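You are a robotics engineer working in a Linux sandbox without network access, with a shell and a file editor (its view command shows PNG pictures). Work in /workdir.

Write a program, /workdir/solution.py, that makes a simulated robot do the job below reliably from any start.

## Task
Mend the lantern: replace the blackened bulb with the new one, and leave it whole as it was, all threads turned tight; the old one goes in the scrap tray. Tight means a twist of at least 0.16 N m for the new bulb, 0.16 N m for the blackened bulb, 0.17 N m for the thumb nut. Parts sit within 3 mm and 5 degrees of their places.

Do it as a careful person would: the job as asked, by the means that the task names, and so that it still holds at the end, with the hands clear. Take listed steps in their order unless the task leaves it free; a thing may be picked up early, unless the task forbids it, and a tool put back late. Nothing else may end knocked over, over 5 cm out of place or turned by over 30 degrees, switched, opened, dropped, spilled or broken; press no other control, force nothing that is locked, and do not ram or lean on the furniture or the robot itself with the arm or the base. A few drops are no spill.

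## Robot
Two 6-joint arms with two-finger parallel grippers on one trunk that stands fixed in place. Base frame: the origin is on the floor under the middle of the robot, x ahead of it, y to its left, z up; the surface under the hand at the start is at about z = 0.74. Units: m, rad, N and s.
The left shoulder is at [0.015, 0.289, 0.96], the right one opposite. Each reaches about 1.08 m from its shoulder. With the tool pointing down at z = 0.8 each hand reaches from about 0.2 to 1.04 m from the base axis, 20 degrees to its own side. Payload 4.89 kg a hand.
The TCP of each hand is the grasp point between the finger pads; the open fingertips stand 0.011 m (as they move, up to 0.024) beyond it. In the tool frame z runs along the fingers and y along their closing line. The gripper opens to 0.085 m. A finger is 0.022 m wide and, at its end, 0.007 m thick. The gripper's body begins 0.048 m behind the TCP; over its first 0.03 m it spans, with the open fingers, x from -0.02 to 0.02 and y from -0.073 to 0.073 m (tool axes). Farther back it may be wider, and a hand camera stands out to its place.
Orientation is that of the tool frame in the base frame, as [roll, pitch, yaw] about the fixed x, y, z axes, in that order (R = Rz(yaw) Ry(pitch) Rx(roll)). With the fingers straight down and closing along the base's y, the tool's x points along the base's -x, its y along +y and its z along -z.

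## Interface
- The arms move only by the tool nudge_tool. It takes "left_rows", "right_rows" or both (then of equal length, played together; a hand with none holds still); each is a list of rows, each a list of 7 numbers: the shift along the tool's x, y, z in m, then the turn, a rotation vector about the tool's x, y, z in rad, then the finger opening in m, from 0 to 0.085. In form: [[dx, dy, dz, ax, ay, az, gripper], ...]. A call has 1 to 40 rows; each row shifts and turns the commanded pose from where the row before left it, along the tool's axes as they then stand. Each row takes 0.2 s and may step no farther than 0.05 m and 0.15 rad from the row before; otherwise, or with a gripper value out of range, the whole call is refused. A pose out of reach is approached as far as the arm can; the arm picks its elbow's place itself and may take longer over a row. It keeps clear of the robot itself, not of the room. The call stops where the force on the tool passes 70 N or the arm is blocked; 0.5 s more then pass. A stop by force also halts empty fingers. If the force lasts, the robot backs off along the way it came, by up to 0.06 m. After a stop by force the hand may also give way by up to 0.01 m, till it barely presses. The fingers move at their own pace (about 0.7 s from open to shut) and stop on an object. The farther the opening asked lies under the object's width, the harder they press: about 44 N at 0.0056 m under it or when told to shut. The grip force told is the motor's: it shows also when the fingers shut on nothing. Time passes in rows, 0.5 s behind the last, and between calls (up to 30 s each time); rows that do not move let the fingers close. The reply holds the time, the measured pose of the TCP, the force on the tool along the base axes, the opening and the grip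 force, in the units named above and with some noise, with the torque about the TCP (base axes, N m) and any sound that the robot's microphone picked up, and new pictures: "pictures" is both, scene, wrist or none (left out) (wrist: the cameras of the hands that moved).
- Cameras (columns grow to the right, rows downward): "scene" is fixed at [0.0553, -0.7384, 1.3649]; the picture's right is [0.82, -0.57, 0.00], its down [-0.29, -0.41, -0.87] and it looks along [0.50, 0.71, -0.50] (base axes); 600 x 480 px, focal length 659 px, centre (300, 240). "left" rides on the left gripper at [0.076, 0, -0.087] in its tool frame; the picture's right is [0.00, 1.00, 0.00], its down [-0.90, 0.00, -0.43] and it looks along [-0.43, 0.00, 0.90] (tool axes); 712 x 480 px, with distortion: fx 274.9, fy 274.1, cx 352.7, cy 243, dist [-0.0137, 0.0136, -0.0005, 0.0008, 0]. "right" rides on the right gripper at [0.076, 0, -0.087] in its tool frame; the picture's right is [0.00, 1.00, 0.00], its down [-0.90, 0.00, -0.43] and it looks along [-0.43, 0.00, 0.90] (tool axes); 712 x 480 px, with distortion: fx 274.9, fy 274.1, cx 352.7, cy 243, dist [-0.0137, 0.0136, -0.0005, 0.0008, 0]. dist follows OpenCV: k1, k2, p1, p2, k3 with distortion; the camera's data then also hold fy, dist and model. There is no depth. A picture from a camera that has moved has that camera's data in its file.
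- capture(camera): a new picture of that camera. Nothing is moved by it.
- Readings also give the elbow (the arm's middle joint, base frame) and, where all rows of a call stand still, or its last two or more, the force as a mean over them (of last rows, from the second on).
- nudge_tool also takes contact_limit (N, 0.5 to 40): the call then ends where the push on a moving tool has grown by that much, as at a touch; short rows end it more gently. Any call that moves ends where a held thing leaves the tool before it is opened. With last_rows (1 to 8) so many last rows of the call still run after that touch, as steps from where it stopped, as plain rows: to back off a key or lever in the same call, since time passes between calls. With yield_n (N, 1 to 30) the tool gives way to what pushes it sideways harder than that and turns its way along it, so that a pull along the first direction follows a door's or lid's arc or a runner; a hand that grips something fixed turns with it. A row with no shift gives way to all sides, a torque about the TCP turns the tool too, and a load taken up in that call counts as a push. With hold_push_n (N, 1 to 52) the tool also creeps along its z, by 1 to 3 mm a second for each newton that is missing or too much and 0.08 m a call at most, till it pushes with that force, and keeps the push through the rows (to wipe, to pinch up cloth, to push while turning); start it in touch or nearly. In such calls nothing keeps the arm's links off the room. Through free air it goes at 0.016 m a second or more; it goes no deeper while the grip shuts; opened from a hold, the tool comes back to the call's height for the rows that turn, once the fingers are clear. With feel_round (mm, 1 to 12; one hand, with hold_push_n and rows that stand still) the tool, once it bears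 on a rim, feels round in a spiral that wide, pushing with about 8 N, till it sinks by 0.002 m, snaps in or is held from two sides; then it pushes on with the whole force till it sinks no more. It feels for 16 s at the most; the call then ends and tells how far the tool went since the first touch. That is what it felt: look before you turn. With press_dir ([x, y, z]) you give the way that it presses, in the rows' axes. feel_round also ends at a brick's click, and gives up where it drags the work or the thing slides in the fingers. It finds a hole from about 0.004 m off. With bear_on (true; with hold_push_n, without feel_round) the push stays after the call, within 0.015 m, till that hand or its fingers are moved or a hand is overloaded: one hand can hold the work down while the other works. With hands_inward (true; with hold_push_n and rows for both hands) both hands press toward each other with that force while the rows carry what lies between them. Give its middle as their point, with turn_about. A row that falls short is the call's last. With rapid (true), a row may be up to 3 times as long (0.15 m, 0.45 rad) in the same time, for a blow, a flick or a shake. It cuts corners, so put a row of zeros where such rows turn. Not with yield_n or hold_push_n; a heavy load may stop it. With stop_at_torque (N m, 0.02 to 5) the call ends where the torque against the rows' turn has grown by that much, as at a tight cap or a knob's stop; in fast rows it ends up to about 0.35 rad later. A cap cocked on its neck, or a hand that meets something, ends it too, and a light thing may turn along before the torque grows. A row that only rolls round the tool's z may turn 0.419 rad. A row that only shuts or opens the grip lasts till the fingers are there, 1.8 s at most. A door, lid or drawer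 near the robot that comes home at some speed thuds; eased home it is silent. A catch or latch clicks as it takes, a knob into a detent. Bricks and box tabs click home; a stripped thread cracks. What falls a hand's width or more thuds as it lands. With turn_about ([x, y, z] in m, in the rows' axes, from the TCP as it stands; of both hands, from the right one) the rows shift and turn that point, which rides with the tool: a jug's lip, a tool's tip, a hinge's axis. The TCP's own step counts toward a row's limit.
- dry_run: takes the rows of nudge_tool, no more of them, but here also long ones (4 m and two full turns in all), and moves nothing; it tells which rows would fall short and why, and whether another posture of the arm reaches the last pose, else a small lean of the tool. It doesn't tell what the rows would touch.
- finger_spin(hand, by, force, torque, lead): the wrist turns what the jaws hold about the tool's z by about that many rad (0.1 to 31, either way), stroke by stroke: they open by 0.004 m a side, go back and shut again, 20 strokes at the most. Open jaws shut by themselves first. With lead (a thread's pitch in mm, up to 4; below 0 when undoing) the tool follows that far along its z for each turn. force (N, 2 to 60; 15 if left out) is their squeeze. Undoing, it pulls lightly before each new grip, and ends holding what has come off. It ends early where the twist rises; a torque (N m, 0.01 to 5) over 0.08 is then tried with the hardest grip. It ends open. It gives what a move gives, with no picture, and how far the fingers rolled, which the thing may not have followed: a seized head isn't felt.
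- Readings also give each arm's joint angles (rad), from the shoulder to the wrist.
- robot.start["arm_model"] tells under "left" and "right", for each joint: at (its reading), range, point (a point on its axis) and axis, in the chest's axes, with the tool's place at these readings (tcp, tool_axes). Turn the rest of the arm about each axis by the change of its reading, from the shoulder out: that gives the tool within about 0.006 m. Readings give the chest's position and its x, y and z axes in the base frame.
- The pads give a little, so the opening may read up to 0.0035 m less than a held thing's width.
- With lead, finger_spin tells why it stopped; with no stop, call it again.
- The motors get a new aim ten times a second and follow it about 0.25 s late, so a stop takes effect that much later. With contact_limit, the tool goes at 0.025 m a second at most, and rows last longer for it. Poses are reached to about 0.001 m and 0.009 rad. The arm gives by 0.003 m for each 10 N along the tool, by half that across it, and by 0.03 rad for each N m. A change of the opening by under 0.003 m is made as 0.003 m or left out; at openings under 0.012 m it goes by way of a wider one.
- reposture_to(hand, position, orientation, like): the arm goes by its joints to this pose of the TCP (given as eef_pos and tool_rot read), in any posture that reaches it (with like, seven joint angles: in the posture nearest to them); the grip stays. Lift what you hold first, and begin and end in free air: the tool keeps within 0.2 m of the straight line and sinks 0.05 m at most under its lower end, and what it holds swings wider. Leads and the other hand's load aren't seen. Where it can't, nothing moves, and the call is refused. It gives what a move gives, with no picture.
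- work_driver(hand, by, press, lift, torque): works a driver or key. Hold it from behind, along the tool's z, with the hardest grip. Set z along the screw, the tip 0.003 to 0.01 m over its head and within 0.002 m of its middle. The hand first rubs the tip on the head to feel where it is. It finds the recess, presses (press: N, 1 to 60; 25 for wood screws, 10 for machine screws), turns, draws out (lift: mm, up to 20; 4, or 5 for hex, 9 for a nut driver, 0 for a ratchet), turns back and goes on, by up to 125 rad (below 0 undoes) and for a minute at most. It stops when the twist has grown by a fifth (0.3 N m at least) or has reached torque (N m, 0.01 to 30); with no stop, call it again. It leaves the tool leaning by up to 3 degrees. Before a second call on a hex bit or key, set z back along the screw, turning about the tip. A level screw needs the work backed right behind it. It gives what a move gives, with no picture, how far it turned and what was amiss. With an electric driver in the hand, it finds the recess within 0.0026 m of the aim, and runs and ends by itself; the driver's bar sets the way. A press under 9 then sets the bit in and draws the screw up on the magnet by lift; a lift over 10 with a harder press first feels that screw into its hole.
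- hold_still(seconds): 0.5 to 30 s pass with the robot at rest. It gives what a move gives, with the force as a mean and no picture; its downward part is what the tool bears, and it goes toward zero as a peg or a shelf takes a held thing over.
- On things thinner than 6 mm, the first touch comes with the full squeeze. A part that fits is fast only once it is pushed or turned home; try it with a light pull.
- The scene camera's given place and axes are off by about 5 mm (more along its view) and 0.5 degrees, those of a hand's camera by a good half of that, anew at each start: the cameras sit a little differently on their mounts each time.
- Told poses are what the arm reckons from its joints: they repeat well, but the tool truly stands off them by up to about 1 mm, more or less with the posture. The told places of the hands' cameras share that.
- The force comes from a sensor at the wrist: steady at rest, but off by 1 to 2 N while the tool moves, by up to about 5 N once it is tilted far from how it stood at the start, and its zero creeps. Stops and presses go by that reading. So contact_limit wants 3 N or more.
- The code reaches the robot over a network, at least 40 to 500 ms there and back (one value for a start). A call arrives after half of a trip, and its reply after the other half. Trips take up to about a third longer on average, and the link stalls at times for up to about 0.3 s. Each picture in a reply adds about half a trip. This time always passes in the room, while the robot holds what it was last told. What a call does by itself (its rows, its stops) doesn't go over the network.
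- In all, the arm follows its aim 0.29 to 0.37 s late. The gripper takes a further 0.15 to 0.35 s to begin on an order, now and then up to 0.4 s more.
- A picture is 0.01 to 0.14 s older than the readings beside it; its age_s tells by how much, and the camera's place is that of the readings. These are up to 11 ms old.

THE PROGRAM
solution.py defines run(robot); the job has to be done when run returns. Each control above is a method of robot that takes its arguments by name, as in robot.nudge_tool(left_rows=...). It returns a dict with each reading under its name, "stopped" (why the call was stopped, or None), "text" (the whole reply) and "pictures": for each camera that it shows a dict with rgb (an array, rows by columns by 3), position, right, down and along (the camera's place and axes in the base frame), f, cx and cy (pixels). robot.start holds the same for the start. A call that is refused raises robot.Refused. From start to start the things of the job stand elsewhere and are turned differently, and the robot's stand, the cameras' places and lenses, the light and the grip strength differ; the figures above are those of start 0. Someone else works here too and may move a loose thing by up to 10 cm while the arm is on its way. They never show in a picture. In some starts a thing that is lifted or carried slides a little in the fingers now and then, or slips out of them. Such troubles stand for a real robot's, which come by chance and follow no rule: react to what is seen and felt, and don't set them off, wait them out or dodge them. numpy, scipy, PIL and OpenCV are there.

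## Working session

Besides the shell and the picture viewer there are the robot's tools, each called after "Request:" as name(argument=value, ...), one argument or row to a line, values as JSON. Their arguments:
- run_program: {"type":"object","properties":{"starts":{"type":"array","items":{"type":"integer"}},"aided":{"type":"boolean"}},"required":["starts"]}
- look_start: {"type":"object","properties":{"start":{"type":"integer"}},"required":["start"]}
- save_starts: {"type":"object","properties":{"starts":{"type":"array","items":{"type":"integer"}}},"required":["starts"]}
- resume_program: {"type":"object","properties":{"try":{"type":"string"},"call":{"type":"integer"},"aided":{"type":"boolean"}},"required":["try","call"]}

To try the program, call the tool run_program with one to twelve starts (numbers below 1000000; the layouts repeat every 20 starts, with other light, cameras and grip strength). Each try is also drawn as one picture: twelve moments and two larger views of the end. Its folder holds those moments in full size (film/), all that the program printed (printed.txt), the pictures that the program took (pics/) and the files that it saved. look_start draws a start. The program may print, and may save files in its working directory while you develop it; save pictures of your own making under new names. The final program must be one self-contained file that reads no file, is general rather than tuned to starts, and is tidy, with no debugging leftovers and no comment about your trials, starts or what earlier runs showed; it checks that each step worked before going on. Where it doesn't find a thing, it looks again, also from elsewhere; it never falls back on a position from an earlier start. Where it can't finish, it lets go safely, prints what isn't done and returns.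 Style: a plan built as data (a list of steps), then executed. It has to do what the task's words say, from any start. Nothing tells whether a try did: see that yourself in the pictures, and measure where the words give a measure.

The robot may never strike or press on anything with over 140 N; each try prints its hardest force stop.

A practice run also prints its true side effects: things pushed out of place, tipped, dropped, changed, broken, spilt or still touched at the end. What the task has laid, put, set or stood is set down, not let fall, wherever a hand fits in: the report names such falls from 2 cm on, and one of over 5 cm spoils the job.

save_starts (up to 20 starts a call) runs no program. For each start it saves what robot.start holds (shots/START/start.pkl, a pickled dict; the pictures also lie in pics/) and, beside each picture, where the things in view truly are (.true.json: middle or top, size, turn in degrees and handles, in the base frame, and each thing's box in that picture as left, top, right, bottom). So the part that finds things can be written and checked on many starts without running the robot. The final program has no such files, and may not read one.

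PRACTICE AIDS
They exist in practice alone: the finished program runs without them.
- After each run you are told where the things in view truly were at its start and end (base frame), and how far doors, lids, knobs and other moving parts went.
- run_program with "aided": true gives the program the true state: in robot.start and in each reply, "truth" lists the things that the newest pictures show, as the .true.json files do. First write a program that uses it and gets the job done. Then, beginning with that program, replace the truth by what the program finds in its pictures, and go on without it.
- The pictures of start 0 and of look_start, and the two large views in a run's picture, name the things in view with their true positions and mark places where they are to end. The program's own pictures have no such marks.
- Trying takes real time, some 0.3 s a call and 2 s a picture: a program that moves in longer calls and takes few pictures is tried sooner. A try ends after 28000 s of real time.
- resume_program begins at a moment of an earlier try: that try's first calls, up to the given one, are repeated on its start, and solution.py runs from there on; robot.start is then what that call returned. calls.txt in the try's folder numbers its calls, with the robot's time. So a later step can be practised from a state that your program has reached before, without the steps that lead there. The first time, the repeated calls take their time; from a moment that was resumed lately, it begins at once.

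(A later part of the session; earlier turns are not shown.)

View /workdir/runs/036_start236/film.png

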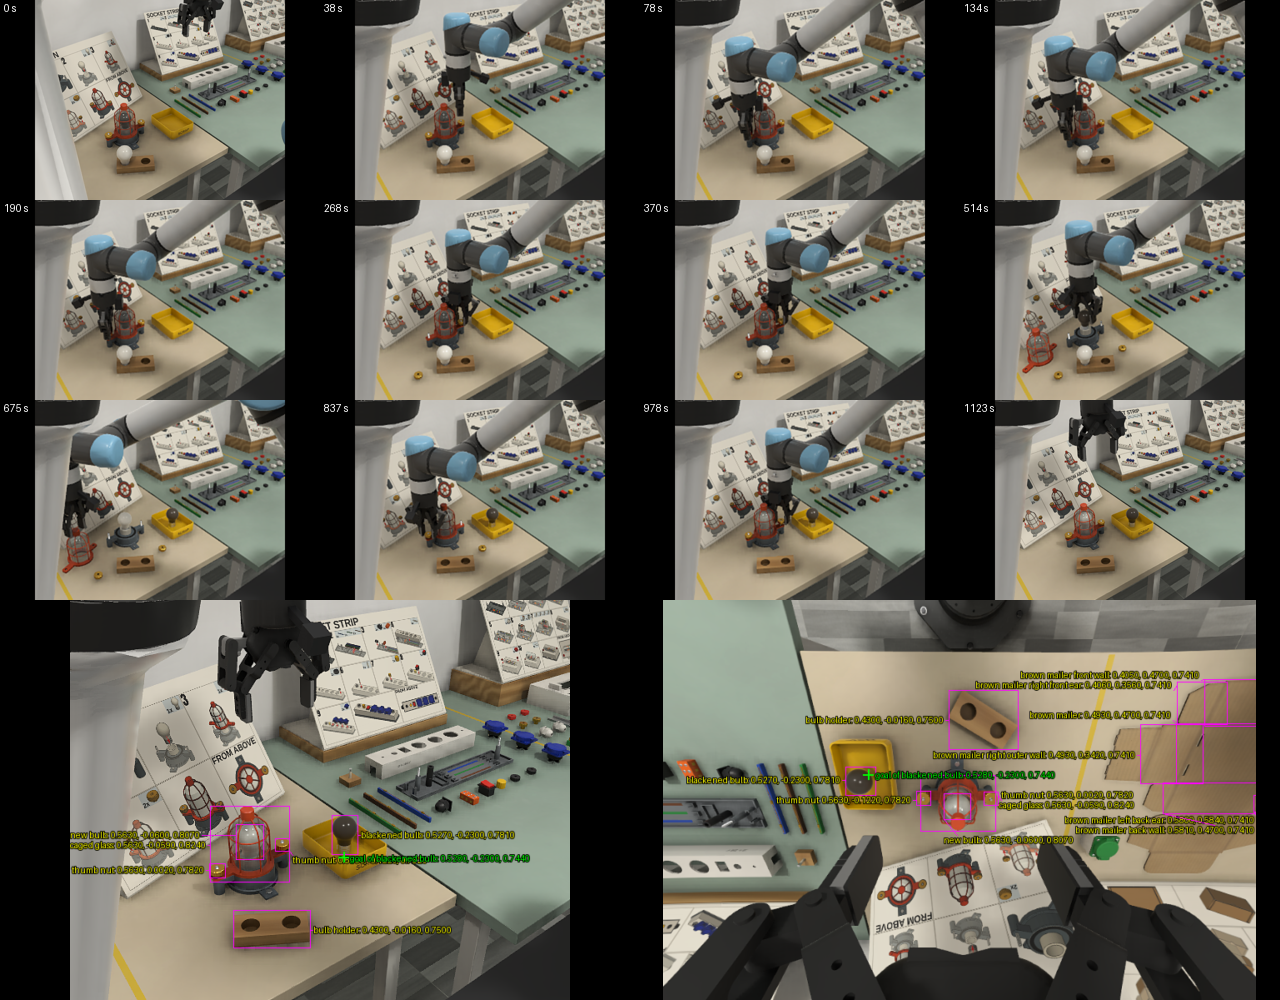

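View /workdir/runs/036_start237/film.png

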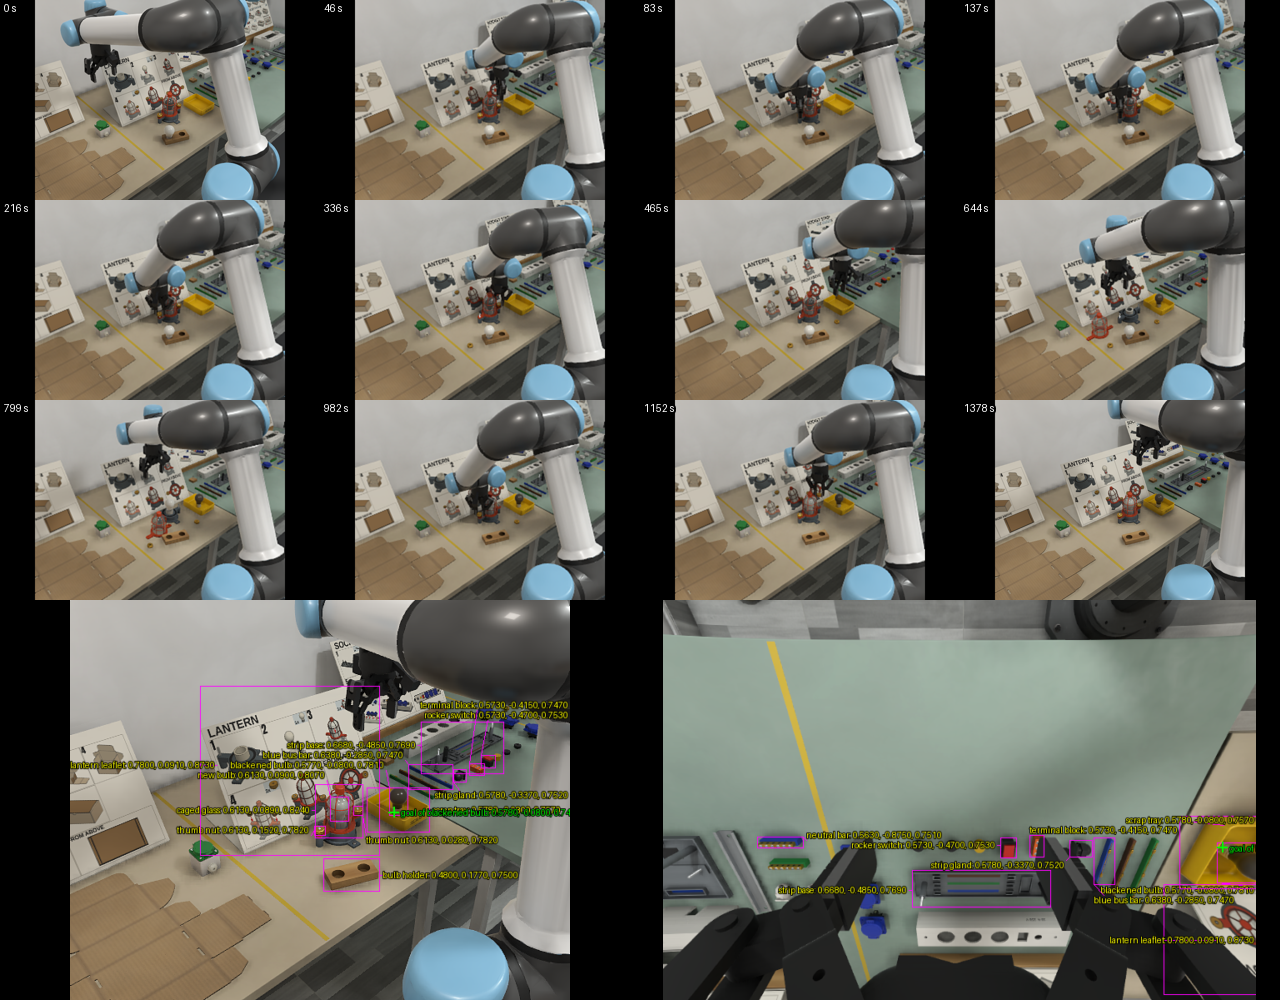

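View /workdir/runs/036_start232/film.png

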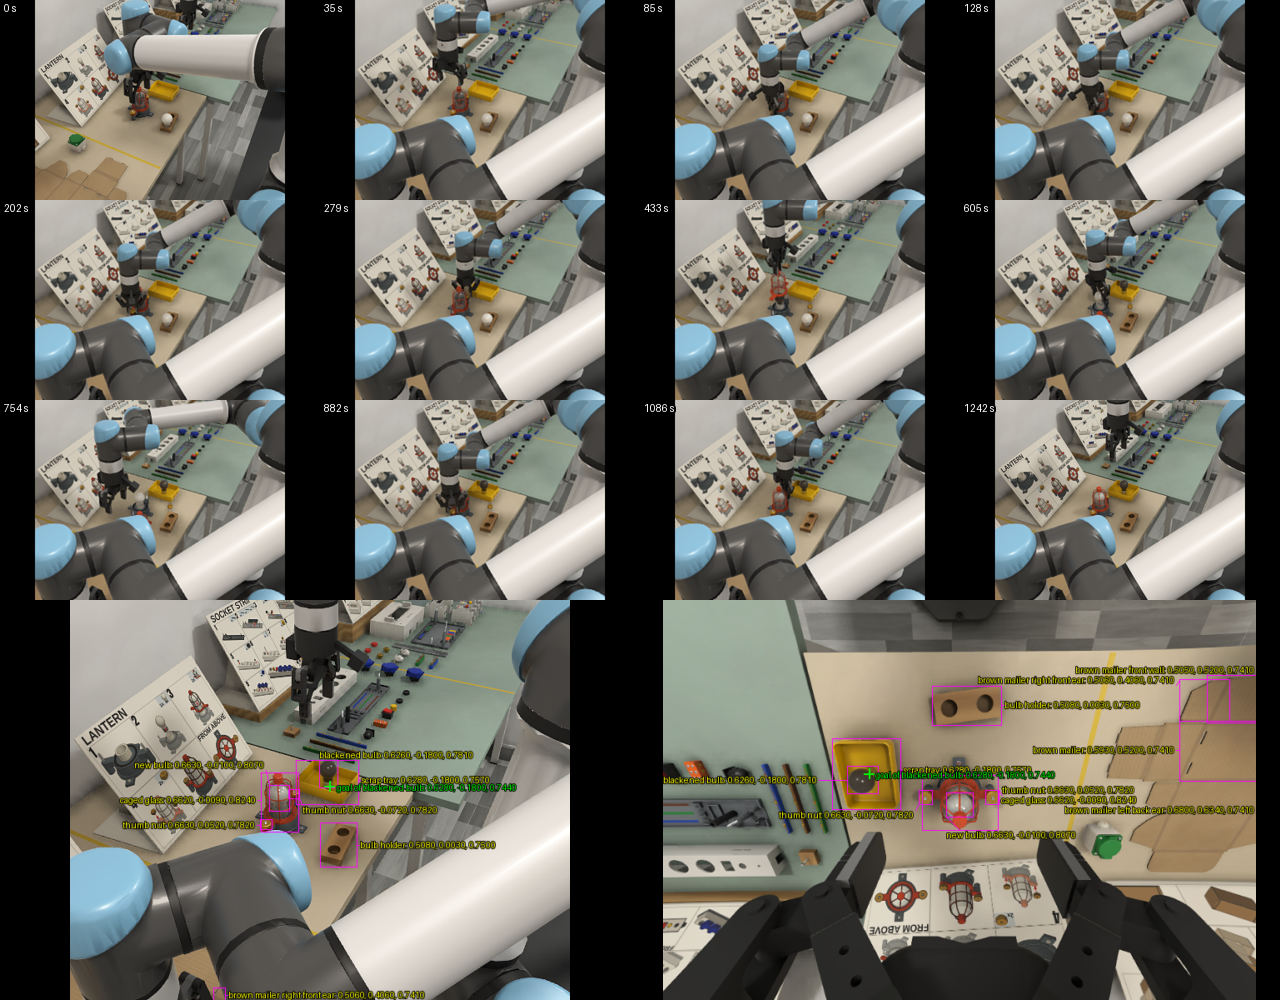

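```bash
cd /workdir; ls dev dev/*.py; ls runs | sed 's/_start.*//' | sort | uniq -c | tail -20
```

```text
dev/cam.py
dev/e1.py
dev/e2.py
dev/e3.py
dev/e4.py
dev/e5.py
dev/ed.py
dev/last_dev.py
dev/lib0.py
dev/lib1.py
dev/lint.py
dev/load.py
dev/mont.py
dev/old_d_job.py
dev/rec.py
dev/t1.py
dev/t10.py
dev/t11.py
dev/t12.py
dev/t13.py
dev/t14.py
dev/t15.py
dev/t16.py
dev/t16c.py
dev/t17.py
dev/t18.py
dev/t19.py
dev/t2.py
dev/t20.py
dev/t21.py
dev/t22.py
dev/t23.py
dev/t24.py
dev/t25.py
dev/t26.py
dev/t27.py
dev/t3.py
dev/t4.py
dev/t5.py
dev/t6.py
dev/t7.py
dev/t8.py
dev/t9.py
dev/v2_e_job.py
dev/x1.py
dev/x10.py
dev/x11.py
dev/x12.py
dev/x2.py
dev/x3.py
dev/x4.py
dev/x5.py
dev/x6.py
dev/x7.py
dev/x8.py
dev/x9.py

dev:
build.sh
cam.py
e1.py
e2.py
e3.py
e4.py
e5.py
ed.py
last_dev.py
lib0.py
lib1.py
lint.py
load.py
m_left0.png
m_left1.png
m_right0.png
m_right1.png
m_scene0.png
m_scene1.png
mont.py
old_d_job.py
rec.py
short.sh
show.sh
src_029
sum.sh
t1.py
t10.py
t11.py
t12.py
t13.py
t14.py
t15.pkl
t15.py
t16.py
t16c.py
t17.py
t18.py
t19.py
t2.py
t20.py
t21.py
t22.pkl
t22.py
t23.py
t24.py
t25.py
t26.py
t27.py
t3.py
t4.py
t5.py
t6.py
t7.py
t8.py
t9.py
v.png
v2
v2.png
v2_e_job.py
v3
v4
x1.py
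x10.py
x11.py
x12.py
x2.py
x3.py
x4.py
x5.py
x6.py
x7.py
x8.py
x9.py
      1 017
      1 018
      1 019
      3 020
     12 021
      1 022
      1 023
      1 024
      1 025
     12 026
     10 027
      8 028
     10 029
      8 030
      5 031
      1 032
      1 033
      9 034
      6 035
     12 036
```

```bash
cd /workdir && grep -n "TWIST\|def " solution.py | sed -n 1,220p
```

```text
75:def at(place, z):
80:def heading(angle):
84:def apart(a, b):
89:def passing(start, ends, place):
94:def wrap(angle, period=2 * math.pi):
98:def across(left, right):
104:def bench_colour(rgb):
121:    def __init__(self, picture, tool_position, tool_axes):
131:    def __init__(self, picture, camera, tool_position, tool_axes):
139:    def pose(self, error=None):
146:    def eye(self):
149:    def project(self, points, error=None):
162:    def shows(self, point, radius):
167:    def slide(self, point, z):
172:    def colour(self, name):
187:    def bare_bench(self):
190:    def past_edge(self):
195:    def shade_of(self, shape):
199:    def mix(self, name):
203:    def lighting(self):
208:    def glare(self):
214:    def sample(self, image, points):
220:def grid(centre, half, step):
227:def ring_mean(image, inner, outer):
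235:def triangulate(views, points):
242:def find_discs(view, shape, radius, centre, half, least):
254:def fit_rim(view, colour, centre, radius, depth=0.0, axes=None, use=None, sign=1, reach=0.004):
295:def find_nut(view, guess, half=0.012):
307:def darkest_mouth(view, guess, half):
318:def find_bore(view, guess, half=0.006):
325:def find_knob(view, guess, half=0.012):
334:def find_lantern(view, centre, half):
356:def calibrate(camera, sightings, points):
365:    def misfit(values):
378:def find_ear_holes(view, middle, z, half):
396:def fit_globe(view, colour, guess):
410:def trace_held_globe(view, guess):
431:def find_dark_globe(view, guess, half, avoid=()):
450:def find_tray(view, guess, half):
475:def rings_of(shape, tilt, turn=0.0):
483:def silhouette(view, rings, middle, step, half):
492:def solid(patch, size):
498:def fit_pose(views, shape, guess, floor, turns=72):
527:def find_part(view, shape, guess, half, avoid=()):
541:def read_pose(views, shape, guess):
560:def read_dark_bulb(views, guess):
581:def read_lean(view, guess, floor):
589:def lies_free(view, shape, place):
602:    def __init__(self, view, centre):
608:    def room_on(self, bare):
612:    def distance(self, place):
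615:    def reserve(self, place, radius):
618:    def room_at(self, places):
638:def attitude(yaw, lean=(0.0, 0.0, 0.0)):
643:def pitched(yaw, angle):
648:def finger_length(opening):
653:def hand_balls(axes, opening):
665:    def __init__(self, robot, side):
672:    def read(self, name):
676:    def position(self):
680:    def axes(self):
684:    def lean(self):
690:    def yaw(self):
695:    def width(self):
699:    def holds(self):
703:    def twist(self):
707:    def play(self, rows, pictures="none", **options):
723:    def rows_to(self, position, yaw, lean=(0.0, 0.0, 0.0)):
736:    def move(self, position, yaw=None, lean=(0.0, 0.0, 0.0), opening=None, touch=None):
745:    def settle(self, position, yaw, lean=(0.0, 0.0, 0.0)):
752:    def lower(self, position, force, expected=0.0):
758:    def insert(self, position, mouth):
764:    def travel(self, position, yaw, over, opening=None, lean=(0.0, 0.0, 0.0)):
774:    def grip(self, opening):
777:    def rest(self):
780:    def look(self):
785:def roll_rows(angle, pitch, opening, fast=True):
791:def push_row(distance, opening):
797:SEATING_TWIST = 0.13
819:    def advance(self, angle):
823:    def start(self, direction):
827:    def stroke(self, direction, fast):
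832:def grip_on(hand, thread, height, direction, then=()):
840:def let_go_and_return(hand, thread, direction, before=()):
846:def unscrew(hand, thread):
861:def start_thread(hand, thread, seated):
883:def tighten(hand, thread, zero, wanted):
895:def screw_home(hand, thread):
906:                                           stop_at_torque=SEATING_TWIST if near else 2 * SEATING_TWIST)
907:        resists = hand.twist - zero > SEATING_TWIST
916:        if seated and twist > SEATING_TWIST:
918:        seated = resists or twist > SEATING_TWIST or thread.rise < -0.0003
955:    def span(self):
959:    def dislike(self, yaw):
977:    def __init__(self, centre):
987:    def place_lantern(self, left, right, knob):
1003:    def others(self, part):
1006:    def overreach(self, places, margin=0.0):
1010:    def risk(self, part, starts):
1023:    def crowding(self, part, position, yaw, opening, pitch=0.0):
1038:    def free_yaw(self, part, place):
1043:    def choose_spot(self, part):
1071:    def choose_open_spot(self, part, pitch, opening, next_yaw=None):
1098:    def choose_rake(self, nut, position, opening):
1108:    def choose_grip(self, part, pose, urge):
1148:    def __init__(self, robot):
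1155:    def use_hand_for(self, place):
1161:    def look_down_on(self, place, z=0.96, yaw=0.0):
1169:    def survey(self):
1174:    def plan_spot(self, part):
1185:    def search(self, find, guess):
1196:    def sight_tray(self, view, near):
1204:    def locate_tray(self):
1212:    def find_pose(self, part):
1225:    def still_stands(self, part):
1243:    def nut_is_on(self, stud):
1247:    def socket_is_bare(self):
1255:    def old_bulb_is_in_tray(self):
1260:    def find_knob_near(self, guess):
1269:    def cage_is_seated(self):
1273:    def held_nut(self):
1281:    def held_cage(self):
1296:    def held_bulb(self):
1304:    def reach(self, part, position, yaw, opening, pitch=0.0):
1316:    def take(self, part, position, yaw):
1325:    def take_as_it_lies(self, part, grip):
1337:    def take_off(self, part, thread):
1345:    def lift(self):
1350:    def carry(self, position, yaw, pitch=0.0):
1358:    def put_down(self, pitch=0.0):
1377:    def let_go(self):
1384:    def stand_up(self, part, pose, urge):
1403:    def rake_out(self, nut, pose):
1413:    def locate(self, part):
1428:    def screw_in(self, part, thread):
1441:    def set_aside(self):
1452:    def back_off(self):
1464:    def find_lantern(self):
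1478:    def measure_lantern(self):
1491:        def sight(view, *names):
1510:    def take_nut_off(self, index):
1519:    def gather_nuts(self):
1525:    def take_cage_off(self):
1539:    def scrap_old_bulb(self):
1547:    def check_tray(self):
1560:    def put_bulb_in(self):
1581:    def put_cage_on(self):
1600:    def put_nut_on(self, index):
1655:def succeeds(robot, what, action, *arguments):
1665:def attempt(robot, job, step):
1677:def run(robot):
```

```bash
cd /workdir && cat dev/x4.py; echo ------; cat dev/x5.py; echo -----; cat dev/build.sh; cat runs/025*/printed.txt | tail -40
```

```text
def _peak(hand, thread, name):
    hand.travel(thread.axis + 0.03 * UP, thread.start(-1), CLEAR, thread.opening)
    hand.move(thread.axis, thread.start(-1)); hand.rest(); zero = hand.twist
    grip_on(hand, thread, 0.0, -1); tw = []
    for _ in range(12):
        hand.play(roll_rows(-0.04, thread.pitch, SHUT, False)); tw.append(round(zero - hand.twist, 2))
    print(name, 'undo twist', tw)
    hand.grip(thread.opening); hand.move(thread.axis + 0.03 * UP)
def _exp(robot):
    side = 'left' if 'left' in robot.start['pictures'] else 'right'
    robot.start['arm_model'] = {'left': {'point': [[0.06, 0.42, 0]]}, 'right': {'point': [[0.06, -0.42, 0]]}}; robot.start['chest position'] = [0, 0, 0.96]
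    job = Job.__new__(Job); hand = Hand(robot, side); job.hands = {side: hand}; job.hand = hand; job.held = None
    robot._side = side; job.pivot = hand.pivot
    Layout.__init__(job, at(hand.position + [0.1, 0, 0], BENCH)); job.pivot = hand.pivot
    job.measure_lantern()
    for i in (0, 1): _peak(hand, job.studs[i], f'nut{i}')
    for step in PLAN[2:5]: attempt(robot, job, step)
    _peak(hand, job.socket, 'bulb')
_run = _exp
------
def _yaw(hand, thread):
    return min([t for t in hand.reading['truth'] if t['name'] == 'thumb nut' and 'centre' in t], key=lambda t: apart(t['centre'], thread.axis))['yaw']
def _loop(hand, thread, name):
    y = thread.yaw - 0.1
    hand.travel(thread.axis + 0.03 * UP, y, CLEAR, thread.opening)
    hand.settle(thread.axis, y); z = []
    for _ in range(8): hand.rest(); z.append(hand.twist)
    zero = np.mean(z); note(name, 'zero', z, 'yaw', _yaw(hand, thread))
    hand.grip(SHUT)
    for sign, n, step in ((1, 10, 0.025), (-1, 14, 0.04), (1, 15, 0.04)):
        out = []
        for _ in range(n):
            hand.play(roll_rows(sign * step, thread.pitch, SHUT, False)); a = hand.twist - zero
            hand.rest(); out.append('%.1f:%.2f/%.2f' % (_yaw(hand, thread), a, hand.twist - zero))
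        note(name, 'dir', sign, *out)
    hand.grip(thread.opening); note(name, 'left at', _yaw(hand, thread)); hand.move(thread.axis + 0.03 * UP)
def _exp(robot):
    side = 'left' if 'left' in robot.start['pictures'] else 'right'
    robot.start['arm_model'] = {'left': {'point': [[0.06, 0.42, 0]]}, 'right': {'point': [[0.06, -0.42, 0]]}}; robot.start['chest position'] = [0, 0, 0.96]
    job = Job.__new__(Job); hand = Hand(robot, side); job.hands = {side: hand}; job.hand = hand; job.held = None
    robot._side = side; job.pivot = hand.pivot
    Layout.__init__(job, at(hand.position + [0.1, 0, 0], BENCH)); job.pivot = hand.pivot
    job.measure_lantern()
    for i in (0, 1): _loop(hand, job.studs[i], f'nut{i}')
_run = _exp
-----
#!/bin/bash
cd /workdir
if [ "$1" = dev ]; then cat src/[a-z]_*.py dev/rec.py $2 > solution.py
else cat src/[a-z]_*.py | grep -v '#dev$' > solution.py; fi
python -c "import ast;ast.parse(open('solution.py').read())" && wc -l solution.py
```

```bash
cd /workdir && sed -n 630,935p solution.py
```

```text
              (0.076, 0, -0.09, 0.028), (0, 0, -0.138, 0.055), (0, 0, -0.21, 0.06), (0, 0, -0.28, 0.06),
              (0, 0, -0.35, 0.06)]


class Dropped(Trouble):
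    """What the hand held is gone."""


def attitude(yaw, lean=(0.0, 0.0, 0.0)):
    """The tool's axes with the fingers down, turned by yaw and then leant by a rotation vector."""
    return Rotation.from_rotvec(lean).as_matrix() @ Rotation.from_euler("z", yaw).as_matrix() @ FINGERS_DOWN


def pitched(yaw, angle):
    """The lean about the fingers' closing line; above zero it raises the camera's side."""
    return angle * np.cross(UP, heading(yaw))


def finger_length(opening):
    """How far the fingertips stand beyond the TCP."""
    return 0.024 - 1.8 * opening ** 2


def hand_balls(axes, opening):
    """The middles, from the TCP, and the radii of balls that cover the hand."""
    fingers = [(x, side * (opening / 2 + out), z, radius) for side in (-1, 1) for x, out, z, radius in
               ((-0.006, 0.003, 0.014, 0.005), (0.006, 0.003, 0.014, 0.005), (0, 0.006, -0.008, 0.011),
                (0, 0.016, -0.034, 0.015))]
    balls = np.array(BODY_BALLS + fingers)
    return balls[:, :3] @ axes.T, balls[:, 3]


class Hand:
    """One arm with its gripper and camera. At yaw 0 the camera is on the robot's side of the fingers."""

    def __init__(self, robot, side):
        self.robot, self.side = robot, side
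        self.reading = robot.start
        self.opening = WIDE_OPEN
        self.camera = Camera(robot.start["pictures"][side], self.position, self.axes)
        self.pivot = np.add(robot.start["chest position"], robot.start["arm_model"][side]["point"][0])

    def read(self, name):
        return np.array(self.reading[f"{self.side}_{name}"], float)

    @property
    def position(self):
        return self.read("eef_pos")

    @property
    def axes(self):
        return Rotation.from_euler("xyz", self.read("tool_rot")).as_matrix()

    @property
    def lean(self):
        tip = np.cross(-UP, self.axes[:, 2])
        size = np.linalg.norm(tip)
        return tip * math.atan2(size, -self.axes[2, 2]) / max(size, 1e-9)

    @property
    def yaw(self):
        upright = Rotation.from_rotvec(-self.lean).as_matrix() @ self.axes
        return math.atan2(-upright[1, 0], -upright[0, 0])

    @property
    def width(self):
        return float(self.read("grip_width"))

    @property
    def holds(self):
        return self.opening == SHUT and self.width > 0.004

    @property
    def twist(self):
        """The torque that resists a clockwise turn."""
        return float(self.read("moment")[2])

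    def play(self, rows, pictures="none", **options):
        """Run rows; True where a touch or a torque that was asked for ended them."""
        for first in range(0, len(rows), 40):
            part = [[float(value) for value in row] for row in rows[first:first + 40]]
            self.reading = self.robot.nudge_tool(**{f"{self.side}_rows": part}, pictures=pictures, **options)
            self.opening = part[-1][6]
            why = self.reading["stopped"]
            if not why:
                continue
            if "left the tool" in why or "shut on nothing" in why:
                raise Dropped(why)
            if "as much as was asked" in why or "amount asked" in why or "feel_round" in options:
                return True
            raise Trouble(why)
        return False

    def rows_to(self, position, yaw, lean=(0.0, 0.0, 0.0)):
        """Rows along the straight line from the present pose, gentler ones with a thing in the hand."""
        step = ROW_CARRY if self.opening == SHUT else ROW_SHIFT
        shift, yaw_0, lean_0, axes = position - self.position, self.yaw, self.lean, self.axes
        turn = math.hypot(yaw - yaw_0, np.linalg.norm(lean - lean_0))
        count = max(1, math.ceil(np.linalg.norm(shift) / step), math.ceil(turn / ROW_TURN))
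        rows = []
        for share in np.arange(1, count + 1) / count:
            ahead = attitude(yaw_0 + share * (yaw - yaw_0), lean_0 + share * (lean - lean_0))
            rows.append([*(shift @ axes / count), *Rotation.from_matrix(axes.T @ ahead).as_rotvec(), self.opening])
            axes = ahead
        return rows

    def move(self, position, yaw=None, lean=(0.0, 0.0, 0.0), opening=None, touch=None):
        """Go to a pose; with touch (N), slowly, and True where something was met on the way."""
        self.opening = self.opening if opening is None else opening
        rows = self.rows_to(position, self.yaw if yaw is None else yaw, np.array(lean))
        met = self.play(rows, contact_limit=touch) if touch else self.play(rows)
        if not met and np.linalg.norm(self.position - position) > 0.012:
            raise Trouble("the hand did not get to where it was sent")
        return met

    def settle(self, position, yaw, lean=(0.0, 0.0, 0.0)):
        """Go to a pose in free air and take out what is left of the error."""
        for _ in range(3):
            self.move(position, yaw, lean)
            if np.linalg.norm(self.position - position) < 0.0003:
                break

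    def lower(self, position, force, expected=0.0):
        """Go down till something bears; True under the expected height, over which a touch is tried twice."""
        if self.move(position, lean=self.lean, touch=force) and self.position[2] > expected:
            self.move(position, lean=self.lean, touch=force)
        return self.position[2] <= expected

    def insert(self, position, mouth):
        """Lower the held part into a fit, feeling round where it stops on a rim; True once it is under the mouth."""
        if not self.lower(position, 5, mouth):
            self.play([push_row(0, SHUT)], hold_push_n=8, feel_round=4)
        return self.position[2] <= mouth and apart(self.position, position) < 0.005

    def travel(self, position, yaw, over, opening=None, lean=(0.0, 0.0, 0.0)):
        """Go up to the height over, across, and down to a pose."""
        if self.position[2] < over - 0.005:
            self.move(at(self.position, over), lean=self.lean)
        if np.linalg.norm(self.lean) > 0.1:
            self.move(self.position)
        if position[2] < over - 0.005:
            self.move(at(position, over), yaw, opening=opening)
        self.move(position, yaw, lean, opening)

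    def grip(self, opening):
        self.play([[0, 0, 0, 0, 0, 0, opening]])

    def rest(self):
        self.grip(self.opening)

    def look(self):
        self.play([push_row(0, self.opening)], pictures="wrist")
        return View(self.reading["pictures"][self.side], self.camera, self.position, self.axes)


def roll_rows(angle, pitch, opening, fast=True):
    """Rows that turn about the tool's axis, clockwise from above, and follow a thread's pitch."""
    count = max(1, math.ceil(abs(angle) / (ROW_ROLL if fast else ROW_TURN)))
    return [[0, 0, pitch * angle / count / (2 * math.pi), 0, 0, angle / count, opening]] * count


def push_row(distance, opening):
    return [0, 0, distance, 0, 0, 0, opening]


# ---------------------------------------------------------------- threads

SEATING_TWIST = 0.13
PULL = 0.0022


class Jammed(Trouble):
    """A part stopped turning well above its seat."""


@dataclass
class Thread:
    """A stud or the socket, and how the hand works the part on it."""
    name: str
    axis: np.ndarray    # the hand's place when it grips the seated part
    yaw: float          # the middle of the arc that the hand has room for
    arc: float
    pitch: float
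    run: float          # how far the part rises before it comes free
    width: float
    opening: float
    twist: float        # to tighten it with, in N m: well over what counts as tight
    rise: float = 0.0   # how far the part is over its seat now; None where no part is known to be on

    def advance(self, angle):
        """How far a turn moves the part."""
        return angle * self.pitch / (2 * math.pi)

    def start(self, direction):
        """The yaw at which a stroke begins; direction 1 tightens, -1 undoes."""
        return self.yaw + direction * self.arc / 2

    def stroke(self, direction, fast):
        """The rows of one stroke; a coarse thread is always turned slowly."""
        return roll_rows(direction * self.arc, self.pitch, SHUT, fast and self.pitch < 0.002)


def grip_on(hand, thread, height, direction, then=()):
    """From open jaws: line up with the thread at the start of the arc, shut, and go on with some rows."""
    hand.play([*hand.rows_to(thread.axis + height * UP, thread.start(direction)), push_row(0, SHUT), *then])
    if abs(hand.width - thread.width) > 0.004:
        thread.rise = None
        raise Trouble(f"the jaws did not close on the {thread.name}")


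def let_go_and_return(hand, thread, direction, before=()):
    """Open the jaws and roll back to the start of the arc."""
    back = hand.yaw - thread.start(direction)
    hand.play([*before, push_row(0, thread.opening), *roll_rows(back, 0, thread.opening)])


def unscrew(hand, thread):
    """Turn a part off its thread, stroke by stroke, with a light pull after each; ends holding it."""
    stroke = thread.advance(thread.arc)
    for _ in range(math.ceil(2 * thread.run / stroke)):
        height = float(np.clip(thread.rise - 0.001, 0, thread.run - 0.002))
        grip_on(hand, thread, height, -1, then=[*thread.stroke(-1, fast=True), push_row(-PULL, SHUT)])
        thread.rise += stroke
        followed = hand.position[2] - thread.axis[2] - height - stroke > PULL / 2
        if followed and not hand.move(hand.position + 0.004 * UP, touch=5):
            thread.rise = None
            return
        let_go_and_return(hand, thread, -1, before=[push_row(PULL, SHUT)])
    raise Trouble(f"the {thread.name} does not come off")


def start_thread(hand, thread, seated):
    """Set the held part on its thread and turn it till it holds a pull; seated is the hand's place with it home."""
    hand.settle(seated + (thread.run + 0.015) * UP, thread.start(1))
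    if not hand.insert(seated, seated[2] + 1.35 * thread.run):
        raise Trouble(f"the {thread.name} does not go onto its thread")
    if hand.position[2] < seated[2] + 0.35 * thread.run:
        raise Trouble(f"the {thread.name} slides past its thread")
    for _ in range(math.ceil(3 * math.pi / thread.arc)):
        pivot = (at(thread.axis, hand.position[2]) - hand.position) @ hand.axes
        hand.play([push_row(0.001, SHUT), *thread.stroke(1, fast=False)], stop_at_torque=0.2,
                  turn_about=[float(value) for value in pivot * (np.linalg.norm(pivot) > 0.001)])
        pressed = hand.position[2]
        hand.play([push_row(-0.001 - PULL, SHUT)])
        caught = hand.position[2] - pressed < PULL / 2
        let_go_and_return(hand, thread, 1, before=[push_row(PULL, SHUT)])
        if caught:
            thread.rise = thread.run - thread.advance(thread.arc)
            return
        grip_on(hand, thread, thread.run, 1)
    raise Trouble(f"the {thread.name} does not catch its thread")


def tighten(hand, thread, zero, wanted):
    """Go on with the present stroke in small steps; return the greatest twist that was met twice running."""
    twist, met = 0.0, 0.0
    while met < wanted:
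        step = float(np.clip((wanted - hand.twist + zero) / 1.5, 0.025, 0.08))
        if hand.yaw - step < thread.start(-1):
            break
        hand.play(roll_rows(step, thread.pitch, SHUT, False))
        met, twist = max(met, min(twist, hand.twist - zero)), hand.twist - zero
    return met


def screw_home(hand, thread):
    """Turn a started part down till it is tight; ends with open jaws.

    The strokes are fast, then slow near the seat, and go step by step once the part resists.
    Where weak jaws slip first, a little less twist has to do.
    """
    wanted, seated = thread.twist, False
    while thread.rise > -thread.run:
        zero, near = hand.twist, thread.rise < thread.advance(thread.arc + 2.5)
        grip_on(hand, thread, max(thread.rise, 0.0), 1)
        stopped = not seated and hand.play(thread.stroke(1, fast=not near),
                                           stop_at_torque=SEATING_TWIST if near else 2 * SEATING_TWIST)
        resists = hand.twist - zero > SEATING_TWIST
        twist = tighten(hand, thread, zero, wanted) if seated or stopped else 0.0
        thread.rise -= thread.advance(thread.start(1) - hand.yaw)
        if twist >= wanted:
            hand.grip(thread.opening)
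            if thread.rise > 0.0015:
                raise Jammed(f"the {thread.name} jams above its seat")
            thread.rise = 0.0
            return
        if seated and twist > SEATING_TWIST:
            wanted = max(0.8 * thread.twist, wanted - 0.015)
        seated = resists or twist > SEATING_TWIST or thread.rise < -0.0003
        let_go_and_return(hand, thread, 1)
    thread.rise = 0.0
    raise Trouble(f"the {thread.name} does not get tight")


# ---------------------------------------------------------------- the work place

NUT_GRIP = 0.0125     # of the TCP over a nut's top
KNOB_GRIP = 0.013     # over the knob's top
GLOBE_GRIP = 0.0075   # over the middle of a globe
CLEAR = KNOB_TOP + 0.05
REACH = 0.84          # of an arm from its pivot, seen from above
LANTERN_ROOM = 0.058  # a part that passes nearer to the lantern's middle is carried over it
IN_TRAY = 0.056       # a globe that is nearer to the tray's middle is in the tray
MOST_YAW = math.radians(121)
YAWS = np.radians(np.arange(-120, 121, 15))
BACK_LEAN, MOST_TURN = math.radians(20), math.radians(80)
```

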